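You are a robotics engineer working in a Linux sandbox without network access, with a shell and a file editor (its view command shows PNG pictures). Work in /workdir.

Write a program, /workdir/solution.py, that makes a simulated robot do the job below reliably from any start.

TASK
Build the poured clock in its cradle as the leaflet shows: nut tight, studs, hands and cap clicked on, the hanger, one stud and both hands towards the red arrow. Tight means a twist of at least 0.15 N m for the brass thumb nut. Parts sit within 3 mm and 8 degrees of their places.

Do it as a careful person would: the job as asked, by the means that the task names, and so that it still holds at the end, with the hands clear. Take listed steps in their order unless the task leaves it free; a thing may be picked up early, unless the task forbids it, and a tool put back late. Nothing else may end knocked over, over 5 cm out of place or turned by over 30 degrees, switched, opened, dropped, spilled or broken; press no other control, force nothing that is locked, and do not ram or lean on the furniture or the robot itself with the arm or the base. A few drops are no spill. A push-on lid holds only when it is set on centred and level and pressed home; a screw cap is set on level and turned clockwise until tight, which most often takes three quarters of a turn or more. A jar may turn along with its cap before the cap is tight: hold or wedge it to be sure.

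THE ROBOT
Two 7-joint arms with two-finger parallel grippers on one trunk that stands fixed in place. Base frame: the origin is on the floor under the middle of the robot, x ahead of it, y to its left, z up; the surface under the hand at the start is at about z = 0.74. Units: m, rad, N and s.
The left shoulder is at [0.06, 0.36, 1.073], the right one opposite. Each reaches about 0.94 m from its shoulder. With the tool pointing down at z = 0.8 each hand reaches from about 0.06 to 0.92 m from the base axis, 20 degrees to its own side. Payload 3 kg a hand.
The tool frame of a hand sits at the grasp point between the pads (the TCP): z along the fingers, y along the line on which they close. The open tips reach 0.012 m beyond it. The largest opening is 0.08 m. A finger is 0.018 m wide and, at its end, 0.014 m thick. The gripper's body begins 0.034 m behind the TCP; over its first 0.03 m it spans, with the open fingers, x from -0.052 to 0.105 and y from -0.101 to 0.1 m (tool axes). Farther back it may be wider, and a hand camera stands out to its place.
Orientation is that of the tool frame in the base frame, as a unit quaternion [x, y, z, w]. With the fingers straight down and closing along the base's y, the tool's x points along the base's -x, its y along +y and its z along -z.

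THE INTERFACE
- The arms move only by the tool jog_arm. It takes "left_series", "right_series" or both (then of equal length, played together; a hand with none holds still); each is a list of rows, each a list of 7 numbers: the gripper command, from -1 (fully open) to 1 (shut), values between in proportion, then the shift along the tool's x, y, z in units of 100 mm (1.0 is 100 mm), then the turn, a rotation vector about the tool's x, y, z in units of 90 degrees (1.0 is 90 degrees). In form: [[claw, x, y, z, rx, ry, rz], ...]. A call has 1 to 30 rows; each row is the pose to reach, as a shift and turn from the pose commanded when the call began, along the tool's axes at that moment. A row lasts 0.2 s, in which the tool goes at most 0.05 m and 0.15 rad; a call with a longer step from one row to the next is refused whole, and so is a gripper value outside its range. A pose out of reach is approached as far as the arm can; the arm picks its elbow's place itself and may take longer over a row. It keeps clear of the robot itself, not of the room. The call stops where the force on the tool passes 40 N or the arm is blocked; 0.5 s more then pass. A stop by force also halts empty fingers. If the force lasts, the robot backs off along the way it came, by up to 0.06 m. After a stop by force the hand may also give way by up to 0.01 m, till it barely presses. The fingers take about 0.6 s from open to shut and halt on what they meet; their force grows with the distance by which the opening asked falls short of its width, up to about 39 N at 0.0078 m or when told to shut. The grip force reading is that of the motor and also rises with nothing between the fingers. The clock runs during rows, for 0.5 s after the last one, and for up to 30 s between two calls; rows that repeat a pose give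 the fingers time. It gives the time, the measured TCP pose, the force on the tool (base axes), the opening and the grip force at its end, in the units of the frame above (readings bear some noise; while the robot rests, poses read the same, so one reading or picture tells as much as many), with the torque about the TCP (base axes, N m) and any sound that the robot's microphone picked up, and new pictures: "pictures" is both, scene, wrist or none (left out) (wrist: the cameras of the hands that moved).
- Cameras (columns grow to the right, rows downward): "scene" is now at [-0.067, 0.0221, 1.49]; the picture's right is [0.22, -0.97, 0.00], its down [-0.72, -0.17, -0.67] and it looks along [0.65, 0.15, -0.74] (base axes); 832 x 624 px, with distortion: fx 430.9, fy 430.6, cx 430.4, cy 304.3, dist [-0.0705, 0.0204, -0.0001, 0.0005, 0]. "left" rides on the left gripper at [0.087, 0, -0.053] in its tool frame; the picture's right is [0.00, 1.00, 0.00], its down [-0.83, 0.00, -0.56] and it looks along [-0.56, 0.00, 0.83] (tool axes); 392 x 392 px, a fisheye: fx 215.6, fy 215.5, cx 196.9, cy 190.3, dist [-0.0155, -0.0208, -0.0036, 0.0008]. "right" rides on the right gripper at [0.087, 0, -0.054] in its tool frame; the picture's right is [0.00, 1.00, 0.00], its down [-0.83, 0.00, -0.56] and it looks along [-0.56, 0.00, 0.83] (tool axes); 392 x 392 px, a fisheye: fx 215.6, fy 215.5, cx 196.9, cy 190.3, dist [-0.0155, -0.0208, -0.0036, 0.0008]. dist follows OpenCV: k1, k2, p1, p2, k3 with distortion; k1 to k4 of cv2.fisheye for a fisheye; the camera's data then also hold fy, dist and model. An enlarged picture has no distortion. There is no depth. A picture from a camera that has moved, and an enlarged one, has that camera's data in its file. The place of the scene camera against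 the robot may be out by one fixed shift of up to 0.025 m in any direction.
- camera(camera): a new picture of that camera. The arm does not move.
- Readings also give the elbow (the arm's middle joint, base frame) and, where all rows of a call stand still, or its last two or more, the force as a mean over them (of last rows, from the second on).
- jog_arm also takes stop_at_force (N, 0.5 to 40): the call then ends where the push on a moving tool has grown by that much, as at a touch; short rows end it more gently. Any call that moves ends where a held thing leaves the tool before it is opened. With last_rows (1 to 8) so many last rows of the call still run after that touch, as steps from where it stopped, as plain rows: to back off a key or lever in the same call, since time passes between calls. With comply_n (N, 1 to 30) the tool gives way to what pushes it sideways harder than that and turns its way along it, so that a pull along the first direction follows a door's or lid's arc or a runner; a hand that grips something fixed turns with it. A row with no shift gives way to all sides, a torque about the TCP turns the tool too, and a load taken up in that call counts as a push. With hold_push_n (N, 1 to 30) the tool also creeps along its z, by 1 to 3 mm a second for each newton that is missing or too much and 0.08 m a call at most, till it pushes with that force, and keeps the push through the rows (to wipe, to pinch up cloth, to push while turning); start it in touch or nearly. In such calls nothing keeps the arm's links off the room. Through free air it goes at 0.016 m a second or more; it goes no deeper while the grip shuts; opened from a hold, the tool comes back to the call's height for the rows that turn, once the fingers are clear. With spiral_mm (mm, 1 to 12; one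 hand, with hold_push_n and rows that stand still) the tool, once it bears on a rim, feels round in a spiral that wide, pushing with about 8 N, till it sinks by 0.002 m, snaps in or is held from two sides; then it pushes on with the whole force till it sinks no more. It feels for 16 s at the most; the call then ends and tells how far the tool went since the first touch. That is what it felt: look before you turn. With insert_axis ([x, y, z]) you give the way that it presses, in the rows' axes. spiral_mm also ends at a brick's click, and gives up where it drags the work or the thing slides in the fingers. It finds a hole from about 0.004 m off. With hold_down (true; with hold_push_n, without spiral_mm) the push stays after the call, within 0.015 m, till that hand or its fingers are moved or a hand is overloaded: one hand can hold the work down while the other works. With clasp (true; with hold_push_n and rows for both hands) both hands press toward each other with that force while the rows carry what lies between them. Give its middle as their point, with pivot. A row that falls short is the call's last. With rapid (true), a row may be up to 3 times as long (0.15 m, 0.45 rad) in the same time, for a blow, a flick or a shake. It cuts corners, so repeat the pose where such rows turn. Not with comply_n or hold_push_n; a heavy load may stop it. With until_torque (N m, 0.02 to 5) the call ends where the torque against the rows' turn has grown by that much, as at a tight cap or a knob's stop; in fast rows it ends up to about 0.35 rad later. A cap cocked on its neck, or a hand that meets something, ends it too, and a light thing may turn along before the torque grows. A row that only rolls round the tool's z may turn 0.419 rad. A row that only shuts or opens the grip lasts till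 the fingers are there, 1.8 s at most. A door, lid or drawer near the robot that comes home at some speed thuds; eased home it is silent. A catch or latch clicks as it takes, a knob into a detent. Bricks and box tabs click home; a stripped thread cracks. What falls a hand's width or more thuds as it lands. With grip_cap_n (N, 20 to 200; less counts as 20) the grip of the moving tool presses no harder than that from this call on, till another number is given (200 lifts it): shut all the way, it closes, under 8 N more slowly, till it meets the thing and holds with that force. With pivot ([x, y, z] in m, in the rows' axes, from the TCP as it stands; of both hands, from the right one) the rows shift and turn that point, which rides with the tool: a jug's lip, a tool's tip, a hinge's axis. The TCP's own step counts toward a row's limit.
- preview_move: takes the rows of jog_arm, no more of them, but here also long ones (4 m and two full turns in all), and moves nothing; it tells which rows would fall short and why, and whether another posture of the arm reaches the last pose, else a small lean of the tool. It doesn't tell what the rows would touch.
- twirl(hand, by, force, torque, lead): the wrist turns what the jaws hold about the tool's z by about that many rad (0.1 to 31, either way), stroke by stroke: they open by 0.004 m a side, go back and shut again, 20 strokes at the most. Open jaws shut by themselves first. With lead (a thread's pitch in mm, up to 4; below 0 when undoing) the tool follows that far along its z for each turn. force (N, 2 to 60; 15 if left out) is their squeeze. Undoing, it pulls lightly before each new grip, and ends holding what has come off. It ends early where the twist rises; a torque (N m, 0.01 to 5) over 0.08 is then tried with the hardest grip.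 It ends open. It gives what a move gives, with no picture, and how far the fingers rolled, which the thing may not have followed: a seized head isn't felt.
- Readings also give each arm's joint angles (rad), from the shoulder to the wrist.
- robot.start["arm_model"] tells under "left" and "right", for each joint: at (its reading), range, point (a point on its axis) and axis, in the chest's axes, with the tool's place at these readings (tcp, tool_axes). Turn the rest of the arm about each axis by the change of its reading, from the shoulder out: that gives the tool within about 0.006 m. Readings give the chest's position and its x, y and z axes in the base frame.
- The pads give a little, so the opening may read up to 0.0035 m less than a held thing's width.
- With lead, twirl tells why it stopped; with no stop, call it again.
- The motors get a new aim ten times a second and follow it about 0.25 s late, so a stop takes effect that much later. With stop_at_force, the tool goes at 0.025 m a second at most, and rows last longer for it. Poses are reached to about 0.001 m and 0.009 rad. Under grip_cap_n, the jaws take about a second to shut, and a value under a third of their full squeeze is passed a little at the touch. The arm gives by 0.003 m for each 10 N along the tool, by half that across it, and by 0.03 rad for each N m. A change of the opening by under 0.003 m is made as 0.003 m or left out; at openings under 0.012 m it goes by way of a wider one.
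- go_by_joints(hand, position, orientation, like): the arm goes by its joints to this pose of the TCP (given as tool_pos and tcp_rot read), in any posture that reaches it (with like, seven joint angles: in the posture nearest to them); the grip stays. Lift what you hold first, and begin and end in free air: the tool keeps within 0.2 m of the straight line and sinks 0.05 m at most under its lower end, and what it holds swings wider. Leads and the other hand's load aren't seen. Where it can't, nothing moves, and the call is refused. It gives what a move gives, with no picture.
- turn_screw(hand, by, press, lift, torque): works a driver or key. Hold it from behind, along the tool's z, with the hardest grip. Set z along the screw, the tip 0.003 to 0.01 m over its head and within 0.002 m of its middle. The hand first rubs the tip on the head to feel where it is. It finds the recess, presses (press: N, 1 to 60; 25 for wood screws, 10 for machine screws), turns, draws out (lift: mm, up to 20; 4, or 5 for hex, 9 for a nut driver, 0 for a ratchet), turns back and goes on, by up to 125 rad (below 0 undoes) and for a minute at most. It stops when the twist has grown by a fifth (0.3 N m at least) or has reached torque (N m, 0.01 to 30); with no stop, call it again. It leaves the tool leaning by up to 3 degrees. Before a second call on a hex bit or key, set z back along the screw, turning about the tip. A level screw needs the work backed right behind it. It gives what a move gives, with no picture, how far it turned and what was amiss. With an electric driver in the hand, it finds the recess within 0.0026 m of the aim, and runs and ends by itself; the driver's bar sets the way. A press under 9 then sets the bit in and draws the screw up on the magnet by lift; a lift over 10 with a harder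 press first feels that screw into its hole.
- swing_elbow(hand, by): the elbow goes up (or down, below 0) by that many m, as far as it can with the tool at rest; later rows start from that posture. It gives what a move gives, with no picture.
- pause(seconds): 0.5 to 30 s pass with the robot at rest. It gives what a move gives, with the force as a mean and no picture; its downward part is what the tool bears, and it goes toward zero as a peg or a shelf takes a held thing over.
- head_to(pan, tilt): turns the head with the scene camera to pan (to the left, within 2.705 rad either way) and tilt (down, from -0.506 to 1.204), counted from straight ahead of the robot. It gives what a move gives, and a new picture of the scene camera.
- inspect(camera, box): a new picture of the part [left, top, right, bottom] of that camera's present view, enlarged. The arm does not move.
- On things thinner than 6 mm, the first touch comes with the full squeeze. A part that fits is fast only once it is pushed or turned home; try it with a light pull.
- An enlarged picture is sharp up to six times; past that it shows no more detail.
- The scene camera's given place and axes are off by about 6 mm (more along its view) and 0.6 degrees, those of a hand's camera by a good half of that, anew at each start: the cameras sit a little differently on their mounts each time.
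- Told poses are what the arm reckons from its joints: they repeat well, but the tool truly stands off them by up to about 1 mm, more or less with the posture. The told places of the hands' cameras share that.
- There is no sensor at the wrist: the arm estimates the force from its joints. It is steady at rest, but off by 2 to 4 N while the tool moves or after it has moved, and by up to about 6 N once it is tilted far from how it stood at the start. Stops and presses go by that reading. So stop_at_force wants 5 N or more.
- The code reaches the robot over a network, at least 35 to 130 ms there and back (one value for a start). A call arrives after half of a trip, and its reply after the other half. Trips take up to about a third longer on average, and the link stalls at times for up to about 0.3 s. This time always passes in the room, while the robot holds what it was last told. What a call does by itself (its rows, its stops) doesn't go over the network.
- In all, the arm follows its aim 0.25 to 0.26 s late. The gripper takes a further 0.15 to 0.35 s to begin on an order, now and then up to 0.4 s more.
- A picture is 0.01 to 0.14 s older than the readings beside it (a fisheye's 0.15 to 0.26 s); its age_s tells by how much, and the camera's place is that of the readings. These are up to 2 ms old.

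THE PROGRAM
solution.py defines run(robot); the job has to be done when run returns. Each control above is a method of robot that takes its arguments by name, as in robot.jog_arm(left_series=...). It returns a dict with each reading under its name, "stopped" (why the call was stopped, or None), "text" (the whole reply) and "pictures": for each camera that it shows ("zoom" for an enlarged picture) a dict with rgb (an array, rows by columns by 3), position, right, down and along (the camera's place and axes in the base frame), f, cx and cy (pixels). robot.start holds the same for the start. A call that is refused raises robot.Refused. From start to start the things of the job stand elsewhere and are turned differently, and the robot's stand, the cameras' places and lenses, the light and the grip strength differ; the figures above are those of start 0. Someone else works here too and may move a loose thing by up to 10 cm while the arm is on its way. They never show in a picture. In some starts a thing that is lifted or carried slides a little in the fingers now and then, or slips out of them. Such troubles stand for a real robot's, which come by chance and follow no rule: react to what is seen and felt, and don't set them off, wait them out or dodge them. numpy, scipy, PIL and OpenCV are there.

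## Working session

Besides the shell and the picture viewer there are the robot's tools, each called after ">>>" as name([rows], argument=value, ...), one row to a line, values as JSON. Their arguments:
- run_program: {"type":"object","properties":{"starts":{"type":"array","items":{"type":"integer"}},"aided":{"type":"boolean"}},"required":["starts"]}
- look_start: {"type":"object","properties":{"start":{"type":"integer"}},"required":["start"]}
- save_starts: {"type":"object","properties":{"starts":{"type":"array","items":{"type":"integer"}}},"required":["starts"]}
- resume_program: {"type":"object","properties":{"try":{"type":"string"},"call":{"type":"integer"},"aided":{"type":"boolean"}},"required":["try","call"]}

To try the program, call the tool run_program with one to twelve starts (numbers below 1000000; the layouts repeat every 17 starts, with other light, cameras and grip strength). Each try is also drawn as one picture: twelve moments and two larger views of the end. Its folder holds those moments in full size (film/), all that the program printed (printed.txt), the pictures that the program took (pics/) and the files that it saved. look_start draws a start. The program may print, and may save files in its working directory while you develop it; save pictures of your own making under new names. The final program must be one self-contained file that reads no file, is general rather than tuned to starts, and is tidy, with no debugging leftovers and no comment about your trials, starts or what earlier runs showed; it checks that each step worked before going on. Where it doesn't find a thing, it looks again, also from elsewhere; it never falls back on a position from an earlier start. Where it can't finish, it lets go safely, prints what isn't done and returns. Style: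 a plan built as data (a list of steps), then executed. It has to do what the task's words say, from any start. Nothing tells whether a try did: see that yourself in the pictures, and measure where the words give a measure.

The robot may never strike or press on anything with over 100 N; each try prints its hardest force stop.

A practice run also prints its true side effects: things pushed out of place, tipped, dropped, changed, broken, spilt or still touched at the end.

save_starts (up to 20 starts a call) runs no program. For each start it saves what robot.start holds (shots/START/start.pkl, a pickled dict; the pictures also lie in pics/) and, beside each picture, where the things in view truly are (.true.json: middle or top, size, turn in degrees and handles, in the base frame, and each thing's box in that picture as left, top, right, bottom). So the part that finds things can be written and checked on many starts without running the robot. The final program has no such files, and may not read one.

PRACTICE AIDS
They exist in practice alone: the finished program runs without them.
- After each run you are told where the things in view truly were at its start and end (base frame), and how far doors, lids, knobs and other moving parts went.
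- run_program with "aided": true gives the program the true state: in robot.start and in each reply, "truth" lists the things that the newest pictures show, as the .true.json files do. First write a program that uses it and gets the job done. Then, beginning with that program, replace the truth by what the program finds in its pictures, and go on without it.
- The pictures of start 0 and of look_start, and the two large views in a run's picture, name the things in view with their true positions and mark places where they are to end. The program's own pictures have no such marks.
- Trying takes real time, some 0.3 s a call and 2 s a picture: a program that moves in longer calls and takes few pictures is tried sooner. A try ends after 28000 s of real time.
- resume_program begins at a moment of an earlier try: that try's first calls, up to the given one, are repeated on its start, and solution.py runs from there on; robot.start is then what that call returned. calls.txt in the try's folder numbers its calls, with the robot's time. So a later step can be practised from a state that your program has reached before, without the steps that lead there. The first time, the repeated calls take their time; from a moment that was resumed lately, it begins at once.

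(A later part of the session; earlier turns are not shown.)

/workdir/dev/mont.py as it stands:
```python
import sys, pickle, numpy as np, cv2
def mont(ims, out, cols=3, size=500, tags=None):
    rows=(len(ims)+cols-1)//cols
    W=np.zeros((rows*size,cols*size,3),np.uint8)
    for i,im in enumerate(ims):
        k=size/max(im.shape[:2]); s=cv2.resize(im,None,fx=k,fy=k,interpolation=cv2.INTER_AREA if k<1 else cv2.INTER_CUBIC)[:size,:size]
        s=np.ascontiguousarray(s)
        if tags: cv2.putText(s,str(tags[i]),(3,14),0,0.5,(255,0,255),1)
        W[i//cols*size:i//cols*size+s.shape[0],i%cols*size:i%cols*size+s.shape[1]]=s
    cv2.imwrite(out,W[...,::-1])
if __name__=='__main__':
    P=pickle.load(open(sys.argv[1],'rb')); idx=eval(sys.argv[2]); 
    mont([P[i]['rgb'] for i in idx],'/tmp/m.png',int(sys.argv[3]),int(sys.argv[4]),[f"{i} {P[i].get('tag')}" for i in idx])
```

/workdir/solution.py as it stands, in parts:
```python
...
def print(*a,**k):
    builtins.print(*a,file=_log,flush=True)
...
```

View /tmp/m.png

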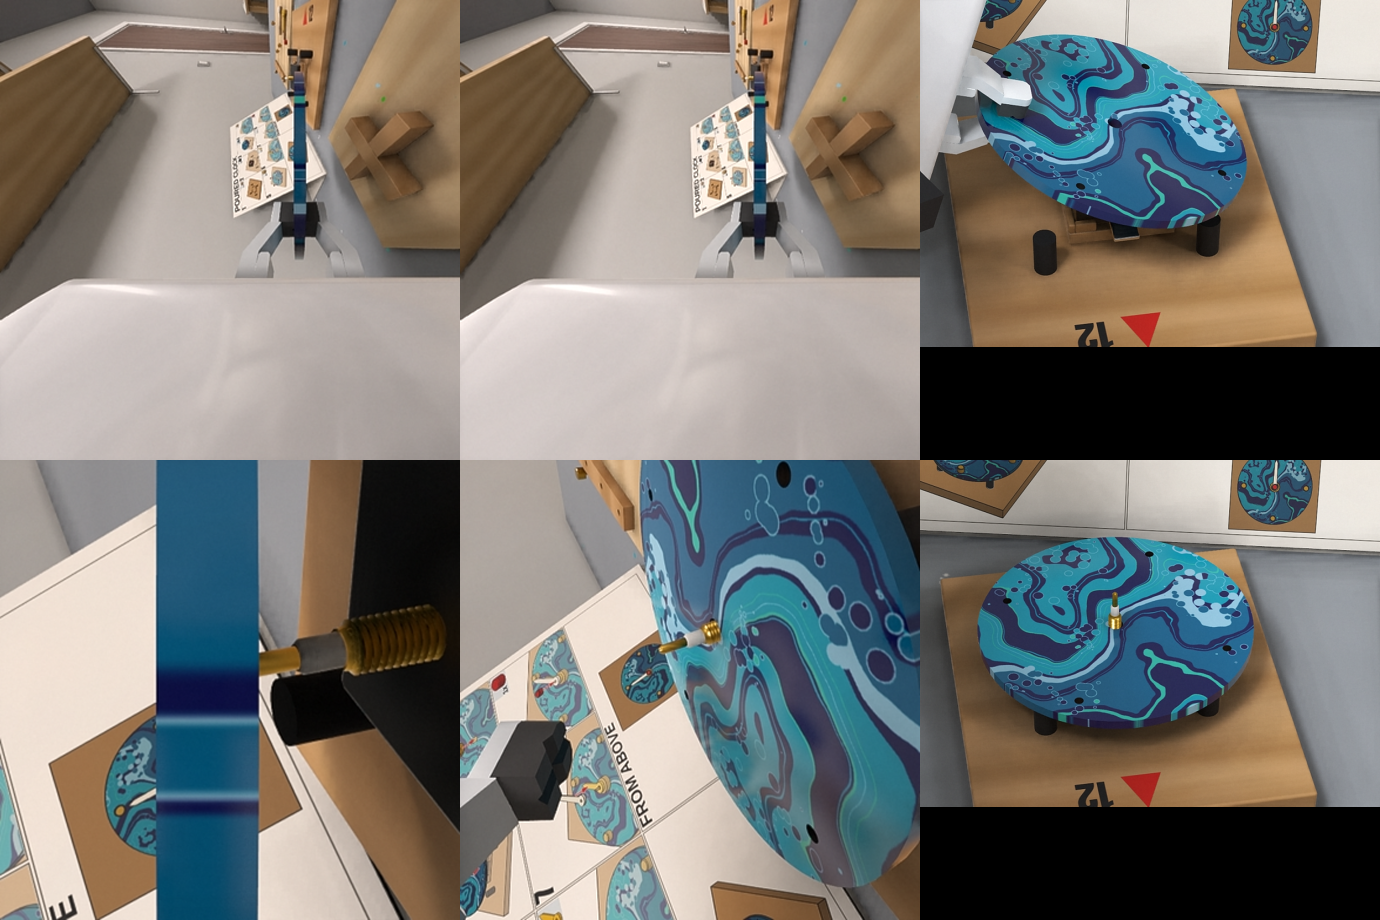

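```bash
cd /workdir/src; cat > a_base.py <<'EOF'
"""Builds the poured clock in its cradle, in the order of the leaflet.

The head camera finds the things roughly, the hand cameras measure them, and a small planner picks
the arm and the grasp for each part. Lengths are in m; the sizes of the parts are written in mm.
"""
from collections import namedtuple
from itertools import product

import cv2
import numpy as np
from scipy.optimize import least_squares
from scipy.spatial.transform import Rotation

MM = 0.001
DEG = np.pi / 180
UP = np.array([0.0, 0.0, 1.0])
DOWN = np.diag([-1.0, 1.0, -1.0])  # a tool that points down, its camera towards the robot
norm = np.linalg.norm


class Trouble(Exception):
    """A step did not go as it should and has to be tried again."""


# ---------------------------------------------------------------- geometry

def turn(x=0.0, y=0.0, z=0.0):
    """The matrix of a rotation vector."""
    return cv2.Rodrigues(np.array([x, y, z], float))[0]


def rotvec(rot):
    return Rotation.from_matrix(rot).as_rotvec()


def level(angle):
    """The level unit vector at this angle."""
    return np.array([np.cos(angle), np.sin(angle), 0.0])


def bearing(vector):
    return np.arctan2(vector[1], vector[0])


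def wrap(angle, period=2 * np.pi):
    return (angle + period / 2) % period - period / 2


def attitude(heading, lean=0.0):
    """A tool whose camera looks along the heading and whose fingers lean that way."""
    return turn(z=heading) @ turn(y=-lean) @ DOWN


class Pose:
    """A place and an orientation. Calling it maps points from its frame to the outer one."""

    def __init__(self, at=(0, 0, 0), rot=np.eye(3)):
        self.at, self.rot = np.array(at, float), np.array(rot, float)

    def __call__(self, points):
        return np.asarray(points) @ self.rot.T + self.at

    def __matmul__(self, other):
        return Pose(self(other.at), self.rot @ other.rot)

    def __add__(self, shift):
        return Pose(self.at + shift, self.rot)

    @property
    def inverse(self):
        return Pose(-self.at @ self.rot, self.rot.T)

    @property
    def yaw(self):
        return bearing(self.rot[:, 0])

    @property
    def tilt(self):
        return np.arccos(np.clip(self.rot[2, 2], -1, 1))


def flat(at, yaw=0.0):
    return Pose(at, turn(z=yaw))


def drum(radius, *heights, at=(0, 0), count=40):
    """Rings round an upright axis, from sizes in mm."""
    return MM * np.array([radius * level(angle) + [*at, height] for height in heights
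                          for angle in np.arange(count) * 2 * np.pi / count])


def block(xs, ys, zs):
    """All points of a grid, from sizes in mm."""
    return MM * np.array(list(product(xs, ys, zs)), float)

EOF
cat > d_arm.py <<'EOF'

# ---------------------------------------------------------------- the arms

TIP = 12.3 * MM  # how far the fingers reach beyond the TCP
WIDEST = 0.08
FULL_STRETCH = 0.715  # from the shoulder to the wrist


def hand_points(opening, margin):
    """Points all over a hand with this opening, grown by the margin at the fingers (tool frame)."""
    half, grown = opening / 2 / MM, margin / MM
    fingers = [block(np.linspace(-9 - grown, 9 + grown, 7), side * (half + np.linspace(0, thick + grown, 5)), [z])
               for side in (-1, 1) for z, thick in ((TIP / MM, 14), (3, 15), (-6, 17), (-20, 25))]
    body = [block([-32, 0, 32], np.linspace(-102, 102, 13), [-39, -90]),
            block([-54], [-45, -15, 15, 45], [-46, -90]), block([60, 80, 101], [-35, 0, 35], [-50, -90]),
            drum(75, -140, -200, -260, count=10)]
    return np.vstack(fingers + body)


class Chain:
    """The joints of one arm, to tell which poses it reaches."""

    def __init__(self, model, chest):
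        self.rest = np.array(model["at"])
        self.low, self.high = np.array(model["range"]).T
        self.axes = np.array(model["axis"]) @ chest.rot.T
        self.points = chest(model["point"])
        self.tool = chest @ Pose(model["tcp"], np.array(model["tool_axes"]).T)

    def forward(self, joints):
        moved, points, axes = Pose(), [], []
        for point, axis, angle in zip(self.points, self.axes, joints - self.rest):
            points.append(moved(point))
            axes.append(moved.rot @ axis)
            rot = turn(*axis * angle)
            moved = moved @ Pose(point - rot @ point, rot)
        tool = moved @ self.tool
        return tool, np.hstack([np.cross(axes, tool.at - points), axes]).T

    def solve(self, pose, joints, rounds):
        """Joint angles for a pose, starting from the given ones, and by how much they miss it."""
        for _ in range(rounds):
            tool, jacobian = self.forward(joints)
            error = np.r_[pose.at - tool.at, rotvec(pose.rot @ tool.rot.T)]
            inverse = jacobian.T @ np.linalg.inv(jacobian @ jacobian.T + 1e-4 * np.eye(6))
            ease = np.maximum(0, self.low + 0.3 - joints) - np.maximum(0, joints - self.high + 0.3)
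            step = inverse @ error + 0.3 * (ease - inverse @ jacobian @ ease)
            joints = np.clip(joints + step * min(1, 0.4 / (abs(step).max() + 1e-9)), self.low, self.high)
        return joints, norm(error[:3]) + 0.1 * norm(error[3:])


class Arm:
    """One arm with its gripper. It keeps track of the commanded pose, from which rows are counted."""

    def __init__(self, rig, side):
        self.rig, self.side = rig, side
        start = rig.robot.start
        self.chain = Chain(start["arm_model"][side], Pose(start["chest position"], np.array(start["chest axes"]).T))
        self.shoulder = self.chain.points[0]
        rest = self.chain.tool
        self.middle_twist = (bearing(-rest.rot[:, 0]) - bearing(rest.at - self.shoulder) + self.chain.axes[6, 2]
                             * ((self.chain.low[6] + self.chain.high[6]) / 2 - self.chain.rest[6]))
        outward = np.sign(self.shoulder[1])
        self.parking = Pose([0.34, outward * 0.5, rig.table + 0.27], attitude(outward * 15 * DEG))
        self.opening = self.reading("grip_width")
        self.take_measured()

    def reading(self, name):
        return self.rig.readings[f"{self.side}_{name}"]

    @property
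    def pose(self):
        return Pose(self.reading("tool_pos"), Rotation.from_quat(self.reading("tcp_rot")).as_matrix())

    @property
    def force(self):
        return np.array(self.reading("ft_force"))

    def take_measured(self):
        self.aim, self.doubt, self.samples = self.pose, np.inf, 0

    def polar(self, pose):
        """A pose as distance, azimuth, height, twist and swing about this shoulder."""
        offset = pose.at - self.shoulder
        rot = turn(z=-bearing(offset)) @ pose.rot @ DOWN
        swing = np.cross(UP, rot[:, 2])
        swing *= np.arctan2(norm(swing), rot[2, 2]) / max(norm(swing), 1e-9)
        twist = self.middle_twist + wrap(bearing(turn(*-swing) @ rot[:, 0]) - self.middle_twist)
        return np.array([norm(offset[:2]), bearing(offset), offset[2], twist, *swing[:2]])

    def arc(self, start, end, count, pull_in=0.0):
        """Poses from one to the other that stay within the range of the wrist."""
        first, last = self.polar(start), self.polar(end)
        poses = []
        for share in np.linspace(0, 1, count + 1)[1:]:
            distance, azimuth, height, twist, *swing = first + (last - first) * share
            place = self.shoulder + (distance - pull_in * np.sin(np.pi * share)) * level(azimuth) + height * UP
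            poses.append(Pose(place, turn(z=azimuth) @ turn(*swing) @ attitude(twist)))
        return poses

    def stretch(self, pose):
        x, y, z = pose.inverse(self.shoulder)
        return np.hypot(np.hypot(x, y) - 0.088, z + 0.207)

    def strain(self, pose):
        """How awkward a pose is for this arm: near 0 when easy, infinite when out of reach."""
        stretch, twist = self.stretch(pose), abs(self.polar(pose)[3] - self.middle_twist)
        if stretch > FULL_STRETCH or twist > 158 * DEG:
            return np.inf
        return (max(0, stretch - 0.68) / 0.025) ** 2 + (max(0, twist - 110 * DEG) / (45 * DEG)) ** 2

    def reaches(self, pose):
        if np.isinf(self.strain(pose)):
            return False
        joints = self.chain.rest
        for between in self.arc(self.chain.tool, pose, 5):
            joints, _ = self.chain.solve(between, joints, 3)
        joints, miss = self.chain.solve(pose, joints, 12)
        return miss < 2 * MM and min((joints - self.chain.low).min(), (self.chain.high - joints).min()) > 0.12

    def follow(self, poses, openings=None, touching=False, **options):
        """Goes through the poses, a row for each, and returns the last reply."""
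        rows = list(zip(poses, openings or [self.opening] * len(poses)))
        travelled = norm(poses[-1].at - self.aim.at)
        while rows:
            count = 15 if len(rows) > 15 and norm(np.ptp([self.polar(pose)[3] for pose, _ in rows[:30]])) > 2.5 else 30
            batch, rows = rows[:count], rows[count:]
            series = []
            for pose, opening in batch:
                step = self.aim.inverse @ pose
                series.append([float(np.clip(1 - 2 * opening / WIDEST, -1, 1)), *(10 * step.at).tolist(),
                               *(rotvec(step.rot) / (90 * DEG)).tolist()])
            reply = self.rig.call("jog_arm", **{f"{self.side}_series": series}, **options)
            self.aim, self.opening = batch[-1]
            if reply["stopped"]:
                self.take_measured()
                if not touching:
                    raise Trouble(f"the {self.side} arm was stopped: {reply['stopped']}")
                return reply
        if not touching:
            self.settle(travelled)
        return reply

    def settle(self, travelled):
        """In free air the measured pose scatters about the commanded one, so it corrects the account."""
        measured = self.pose
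        miss, twist = measured.at - self.aim.at, rotvec(measured.rot @ self.aim.rot.T)
        if np.isfinite(self.doubt) and (norm(miss) > 6 * MM or norm(twist) > 2 * DEG):
            self.take_measured()
            raise Trouble(f"the {self.side} arm fell short")
        self.samples = min(self.samples + 1, 6)
        self.doubt = min(self.doubt, 1.0) + (0.003 * travelled) ** 2
        gain = self.doubt / (self.doubt + (0.45 * MM) ** 2)
        self.doubt *= 1 - gain
        self.aim = Pose(self.aim.at + gain * miss, turn(*twist / self.samples) @ self.aim.rot)

    def line(self, start, end, step):
        swing = rotvec(end.rot @ start.rot.T)
        count = int(max(norm(end.at - start.at) / step, norm(swing) / min(0.12, 5 * step))) + 1
        return [Pose(start.at + (end.at - start.at) * share, turn(*swing * share) @ start.rot)
                for share in np.linspace(0, 1, count + 1)[1:]]

    def move(self, pose, opening=None, step=0.03, rest=1, **options):
        """Goes straight to a pose and stays there for some rows."""
        self.opening = self.opening if opening is None else opening
        return self.follow(self.line(self.aim, pose, step) + [pose] * rest, **options)

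    def grip(self, opening, **options):
        """Sets the opening and returns the width that the fingers came to."""
        self.move(self.aim, opening, rest=0, **options)
        return self.reading("grip_width")

EOF
cat > /workdir/dev/hook0.py <<'EOF'

# ---- dev only
import pickle, builtins, time, traceback
np.set_printoptions(precision=4, suppress=True, linewidth=200)
_log=open('log.txt','w')
def log(*a): builtins.print(*a,file=_log,flush=True)
PICS=[]
def truth(r,name): return [t for t in r['truth'] if name in t['name']]
class Rig:
    def __init__(s,robot):
        s.robot,s.readings,s.table=robot,robot.start,0.74
        s.arms=[Arm(s,'left'),Arm(s,'right')]
    def call(s,name,**k):
        r=getattr(s.robot,name)(**k)
        if 'left_tool_pos' in r: s.readings=r
        return r
    def zoom(s,cam,box,tag):
        r=s.call('inspect',camera=cam,box=[int(round(v)) for v in box]); p=r['pictures']['zoom']
        p.update(tag=tag,cam=cam,truth=r.get('truth'))
        if cam!='scene': p['w']=s.readings[cam+'_grip_width']
        PICS.append(p); return p
    def look(s,arm,P,radius,tag):
        q=arm.pose.inverse(P)-np.array([0.087,0,-0.053])
        c=np.array([q[1],q@[-0.8262,0,-0.5633],q@[-0.5633,0,0.8262]])
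        r=np.hypot(c[0],c[1]); t=np.arctan2(r,c[2])
        uv=np.array([196,192])+215.6*t*(1-0.0155*t*t-0.0208*t**4)*c[:2]/max(r,1e-9); w=min(190,max(33,215.6*np.arctan(radius/np.linalg.norm(c))))
        uv=np.clip(uv,w,392-w)
        return s.zoom(arm.side,[*(uv-w),*(uv+w)],tag)
def go(arm,pose,opening=None):
    if opening is not None: arm.opening=opening
    a,b=arm.aim,pose
    way=[]
    if norm((a.at-b.at)[:2])>0.08:
        a2=Pose([*a.at[:2],max(a.at[2],0.87)],a.rot); b2=Pose([*b.at[:2],max(b.at[2],0.87)],b.rot)
        d=abs(arm.polar(a2)-arm.polar(b2)); n=int(max(np.hypot(d[0],d[2])/0.035+d[1]*0.85/0.04,(d[1]+d[3]+np.hypot(d[4],d[5]))/0.13))+1
        way=arm.line(a,a2,0.04)+arm.arc(a2,b2,n)+arm.line(b2,b,0.04)
    else: way=arm.line(a,b,0.04)
    try: arm.follow(way+[pose]*2)
    except Trouble as e: log('TROUBLE',e,arm.pose.at,pose.at,arm.stretch(pose),arm.reading('joint angles'))
    log(arm.side,pose.at,((arm.pose.at-pose.at)*1000).round(1),round(arm.stretch(pose),3),arm.reading('joint angles'))
def stations(arm,P,heights):
    az=bearing(P-arm.shoulder); out=[]
    for h,side in zip(heights,(-0.025,0.025)):
        for back in np.arange(0,0.2,0.01):
            p=Pose(P+h*UP-back*level(az)+side*level(az+np.pi/2),attitude(az,min(20*DEG,back*4)))
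            if arm.stretch(p)<0.705: break
        out.append(p)
    return out
def run(robot):
    rig=Rig(robot); L,R=rig.arms
    try:
        for A in (L,R):
            go(A,A.parking,0.08); rig.zoom(A.side,[96,165,296,365],'pads'); A.grip(0.02); A.move(A.aim); rig.zoom(A.side,[156,220,236,300],'pads'); A.grip(0.08)
        r=rig.call('head_to',pan=0.0,tilt=0.80); c=r['pictures']['scene']; c.update(tag='scene',cam='scene',truth=r['truth']); PICS.append(c)
        def uv(P):
            q=np.array([c['right'],c['down'],c['along']])@(np.array(P)-c['position']); r2=(q[0]**2+q[1]**2)/q[2]**2
            return np.array([c['cx'],c['cy']])+c['f']*q[:2]/q[2]*(1+c['dist'][0]*r2+c['dist'][1]*r2*r2)
        for y0,y1 in ((0.68,-0.02),(0.08,-0.62)):
            p=np.array([uv([x,y,0.74]) for x in (0.28,1.0) for y in (y0,y1)]); rig.zoom('scene',[*p.min(0),*p.max(0)],'tile')
        T={(t['name'],tuple(t['centre'])):t for p in PICS[-3:] for t in p['truth']}; T=list(T.values()); c['all']=T
        for name,A,rad,hs in (('cradle',L,0.12,(0.13,0.09)),('movement',L,0.07,(0.11,0.08)),('poured',L,0.11,(0.13,0.09)),('nut',R,0.032,(0.075,0.045)),('stud',R,0.027,(0.075,0.045)),('cap',R,0.027,(0.075,0.045)),('yellow',R,0.045,(0.075,0.045)),('white',R,0.055,(0.075,0.045))):
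            if name=='nut': go(L,L.parking)
            for t in [t for t in T if name in t['name']]:
                P=np.array(t['centre'])
                for p in stations(A,P,hs):
                    go(A,p); rig.look(A,P,rad,name)['thing']=t
    except Exception: log(traceback.format_exc())
    finally:
        pickle.dump(PICS,open('pics.pkl','wb')); pickle.dump(dict(robot.start),open('start.pkl','wb'))
EOF
cat a_base.py d_arm.py ../dev/hook0.py > ../solution.py
```

```text
(no output)
```

>>> run_program(starts=[0,11], aided=true)

```text
start 0: the program ran to its end; ended at 84 s after 61 calls; force stops 0; side effects: none; picture: runs/025_start0/film.png
truly, at the start (base frame, m): clock cradle middle [0.697, 0.156, 0.763], turned 82.0 degrees; black clock movement middle [0.519, 0.473, 0.773], turned 141.0 degrees; poured clock face middle [0.715, 0.483, 0.782], turned -91.0 degrees; brass thumb nut middle [0.518, -0.181, 0.749], turned -162.0 degrees; brass hour stud middle [0.682, -0.274, 0.747], turned 53.0 degrees; brass hour stud middle [0.643, -0.219, 0.756], turned 173.0 degrees; brass hour stud middle [0.749, -0.214, 0.756], turned 124.0 degrees; brass hour stud middle [0.65, -0.114, 0.756], turned -118.0 degrees; short yellow hand middle [0.64, -0.085, 0.759], turned -90.0 degrees; long white hand middle [0.649, -0.145, 0.759], turned -90.0 degrees; red centre cap middle [0.696, -0.203, 0.753], turned -131.0 degrees; clock face board middle [0.665, 0.485, 0.759], turned -91.0 degrees; clock hand board middle [0.678, -0.15, 0.749], turned -90.0 degrees
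truly, at the end (base frame, m): clock cradle middle [0.697, 0.156, 0.763], turned 82.0 degrees; black clock movement middle [0.519, 0.473, 0.773], turned 141.0 degrees; poured clock face middle [0.715, 0.483, 0.782], turned -91.0 degrees; brass thumb nut middle [0.518, -0.181, 0.749], turned -162.0 degrees; brass hour stud middle [0.682, -0.274, 0.747], turned 53.0 degrees; brass hour stud middle [0.643, -0.219, 0.756], turned 173.0 degrees; brass hour stud middle [0.749, -0.214, 0.756], turned 124.0 degrees; brass hour stud middle [0.65, -0.114, 0.756], turned -118.0 degrees; short yellow hand middle [0.64, -0.085, 0.759], turned -90.0 degrees; long white hand middle [0.649, -0.145, 0.759], turned -90.0 degrees; red centre cap middle [0.696, -0.203, 0.753], turned -131.0 degrees; clock hand board middle [0.678, -0.15, 0.749], turned -90.0 degrees; clock leaflet middle [0.946, 0.095, 0.873], turned -89.0 degrees; clock face board middle [0.665, 0.485, 0.759], turned -91.0 degrees

start 11: the program ran to its end; ended at 87 s after 62 calls; force stops 0; side effects: none; picture: runs/025_start11/film.png
truly, at the start (base frame, m): clock cradle middle [0.649, 0.102, 0.763], turned -85.0 degrees; black clock movement middle [0.545, 0.289, 0.773], turned -170.0 degrees; poured clock face middle [0.709, 0.389, 0.782], turned -84.0 degrees; brass thumb nut middle [0.524, -0.13, 0.749], turned 75.0 degrees; brass hour stud middle [0.71, -0.155, 0.756], turned 13.0 degrees; brass hour stud middle [0.822, -0.264, 0.756], turned -55.0 degrees; brass hour stud middle [0.679, -0.396, 0.746], turned -4.0 degrees; brass hour stud middle [0.705, -0.298, 0.756], turned -17.0 degrees; short yellow hand middle [0.64, -0.185, 0.759], turned -90.0 degrees; long white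 hand middle [0.649, -0.245, 0.759], turned -90.0 degrees; red centre cap middle [0.787, -0.351, 0.753], turned 172.0 degrees; clock hand board middle [0.678, -0.25, 0.749], turned -90.0 degrees; clock face board middle [0.659, 0.384, 0.759], turned -84.0 degrees; clock leaflet middle [0.942, 0.06, 0.873], turned -90.0 degrees
truly, at the end (base frame, m): clock cradle middle [0.632, 0.017, 0.763], turned -81.0 degrees; black clock movement middle [0.545, 0.289, 0.773], turned -170.0 degrees; poured clock face middle [0.709, 0.389, 0.782], turned -84.0 degrees; brass thumb nut middle [0.524, -0.13, 0.749], turned 75.0 degrees; brass hour stud middle [0.71, -0.155, 0.756], turned 13.0 degrees; brass hour stud middle [0.822, -0.264, 0.756], turned -55.0 degrees; brass hour stud middle [0.679, -0.396, 0.746], turned -4.0 degrees; brass hour stud middle [0.705, -0.298, 0.756], turned -17.0 degrees; short yellow hand middle [0.64, -0.185, 0.759], turned -90.0 degrees; long white hand middle [0.649, -0.245, 0.759], turned -90.0 degrees; red centre cap middle [0.787, -0.351, 0.753], turned 172.0 degrees; clock hand board middle [0.678, -0.25, 0.749], turned -90.0 degrees; clock leaflet middle [0.942, 0.06, 0.873], turned -90.0 degrees; clock face board middle [0.659, 0.384, 0.759], turned -84.0 degrees
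```

```bash
cd /workdir/dev; ./lg ../runs/025_start11;  python3 mont.py ../runs/025_start11/pics.pkl "range(len(P))" 7 230
```

```text
left [0.34 0.5 1.01] [-0.1 -0.2 0. ] 0.267 [-0.265, -0.703, -0.211, 2.868, -0.164, 0.97, -0.07]
right [ 0.34 -0.5 1.01] [-0.4 0.1 0.1] 0.267 [-0.267, -0.7, -0.209, 2.866, -0.161, 0.974, -0.077]
left [0.639 0.0791 0.893 ] [-0.8 0.1 -0.5] 0.556 [0.325, 0.506, 0.136, 1.847, -0.087, 0.799, 0.098]
left [0.659 0.1249 0.853 ] [-0.1 -0.4 0.1] 0.556 [0.267, 0.576, 0.115, 1.848, -0.093, 0.726, 0.021]
left [0.5414 0.2643 0.883 ] [ 0.6 -0.5 0.1] 0.403 [0.143, 0.157, 0.052, 2.426, -0.007, 0.56, 0.051]
left [0.5486 0.3137 0.853 ] [ 0.2 0.3 -0.2] 0.403 [0.082, 0.229, 0.012, 2.433, -0.01, 0.478, -0.047]
left [0.7101 0.364 0.912 ] [ 0.1 0.1 -0.3] 0.564 [0.03, 0.489, -0.038, 1.812, 0.024, 0.841, 0.024]
left [0.7079 0.414 0.872 ] [0.5 0.2 0.2] 0.562 [-0.037, 0.555, -0.051, 1.819, 0.038, 0.77, -0.061]
left [0.34 0.5 1.01] [ 0.3 -0.1 0. ] 0.267 [-0.288, -0.696, -0.185, 2.868, -0.145, 0.967, -0.091]
right [ 0.5351 -0.1524 0.824 ] [ 0.3 -0.6 -0.4] 0.432 [0.281, 0.363, 0.119, 2.327, -0.106, 0.459, 0.031]
right [ 0.5129 -0.1076 0.794 ] [ 1.1 -0.5 -0.3] 0.436 [0.375, 0.442, 0.115, 2.311, -0.14, 0.4, 0.152]
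right [ 0.7175 -0.1788 0.831 ] [-0. -0.3 -0.3] 0.595 [0.211, 0.71, 0.065, 1.672, -0.063, 0.757, -0.002]
right [ 0.7025 -0.1312 0.801 ] [ 0.2 -0.3 -0.4] 0.597 [0.281, 0.77, 0.068, 1.656, -0.073, 0.716, 0.08]
right [ 0.8251 -0.2888 0.831 ] [ 0.1 -0.7 0.5] 0.681 [0.084, 1.007, 0.012, 1.124, -0.009, 1.011, -0.028]
right [ 0.8189 -0.2392 0.801 ] [-0.5 1. 0. ] 0.683 [0.147, 1.059, 0.017, 1.108, -0.014, 0.972, 0.042]
right [ 0.6775 -0.421 0.821 ] [ 0.1 -0. 1. ] 0.534 [-0.052, 0.578, -0.047, 1.943, 0.04, 0.62, -0.068]
right [ 0.6805 -0.371 0.791 ] [ 0.3 -0.5 -0.7] 0.538 [0.017, 0.644, -0.035, 1.927, 0.035, 0.569, 0.016]
right [ 0.7074 -0.3229 0.831 ] [-0.5 -0.3 0.1] 0.561 [0.056, 0.623, 0.002, 1.829, -0.002, 0.688, -0.035]
right [ 0.7026 -0.2731 0.801 ] [-0.2 0.1 -0.3] 0.564 [0.126, 0.684, 0.009, 1.815, -0.01, 0.641, 0.049]
right [ 0.7873 -0.376 0.828 ] [-0. 0.1 -0.4] 0.64 [-0.005, 0.855, -0.023, 1.412, 0.024, 0.878, -0.049]
right [ 0.7867 -0.326 0.798 ] [-0.5 0.1 0.1] 0.643 [0.059, 0.908, -0.016, 1.4, 0.017, 0.838, 0.023]
right [ 0.6472 -0.2089 0.834 ] [0.1 0.1 0.2] 0.519 [0.19, 0.522, 0.063, 2.002, -0.054, 0.623, -0.003]
right [ 0.6328 -0.1611 0.804 ] [ 0.4 -0.2 -0.2] 0.522 [0.265, 0.586, 0.068, 1.988, -0.072, 0.571, 0.089]
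right [ 0.6538 -0.2695 0.834 ] [ 0. -0.1 0.2] 0.513 [0.122, 0.508, 0.028, 2.025, -0.019, 0.611, -0.031]
right [ 0.6442 -0.2205 0.804 ] [-0.2 -0.1 -0.5] 0.516 [0.199, 0.572, 0.033, 2.019, -0.037, 0.546, 0.065]
```

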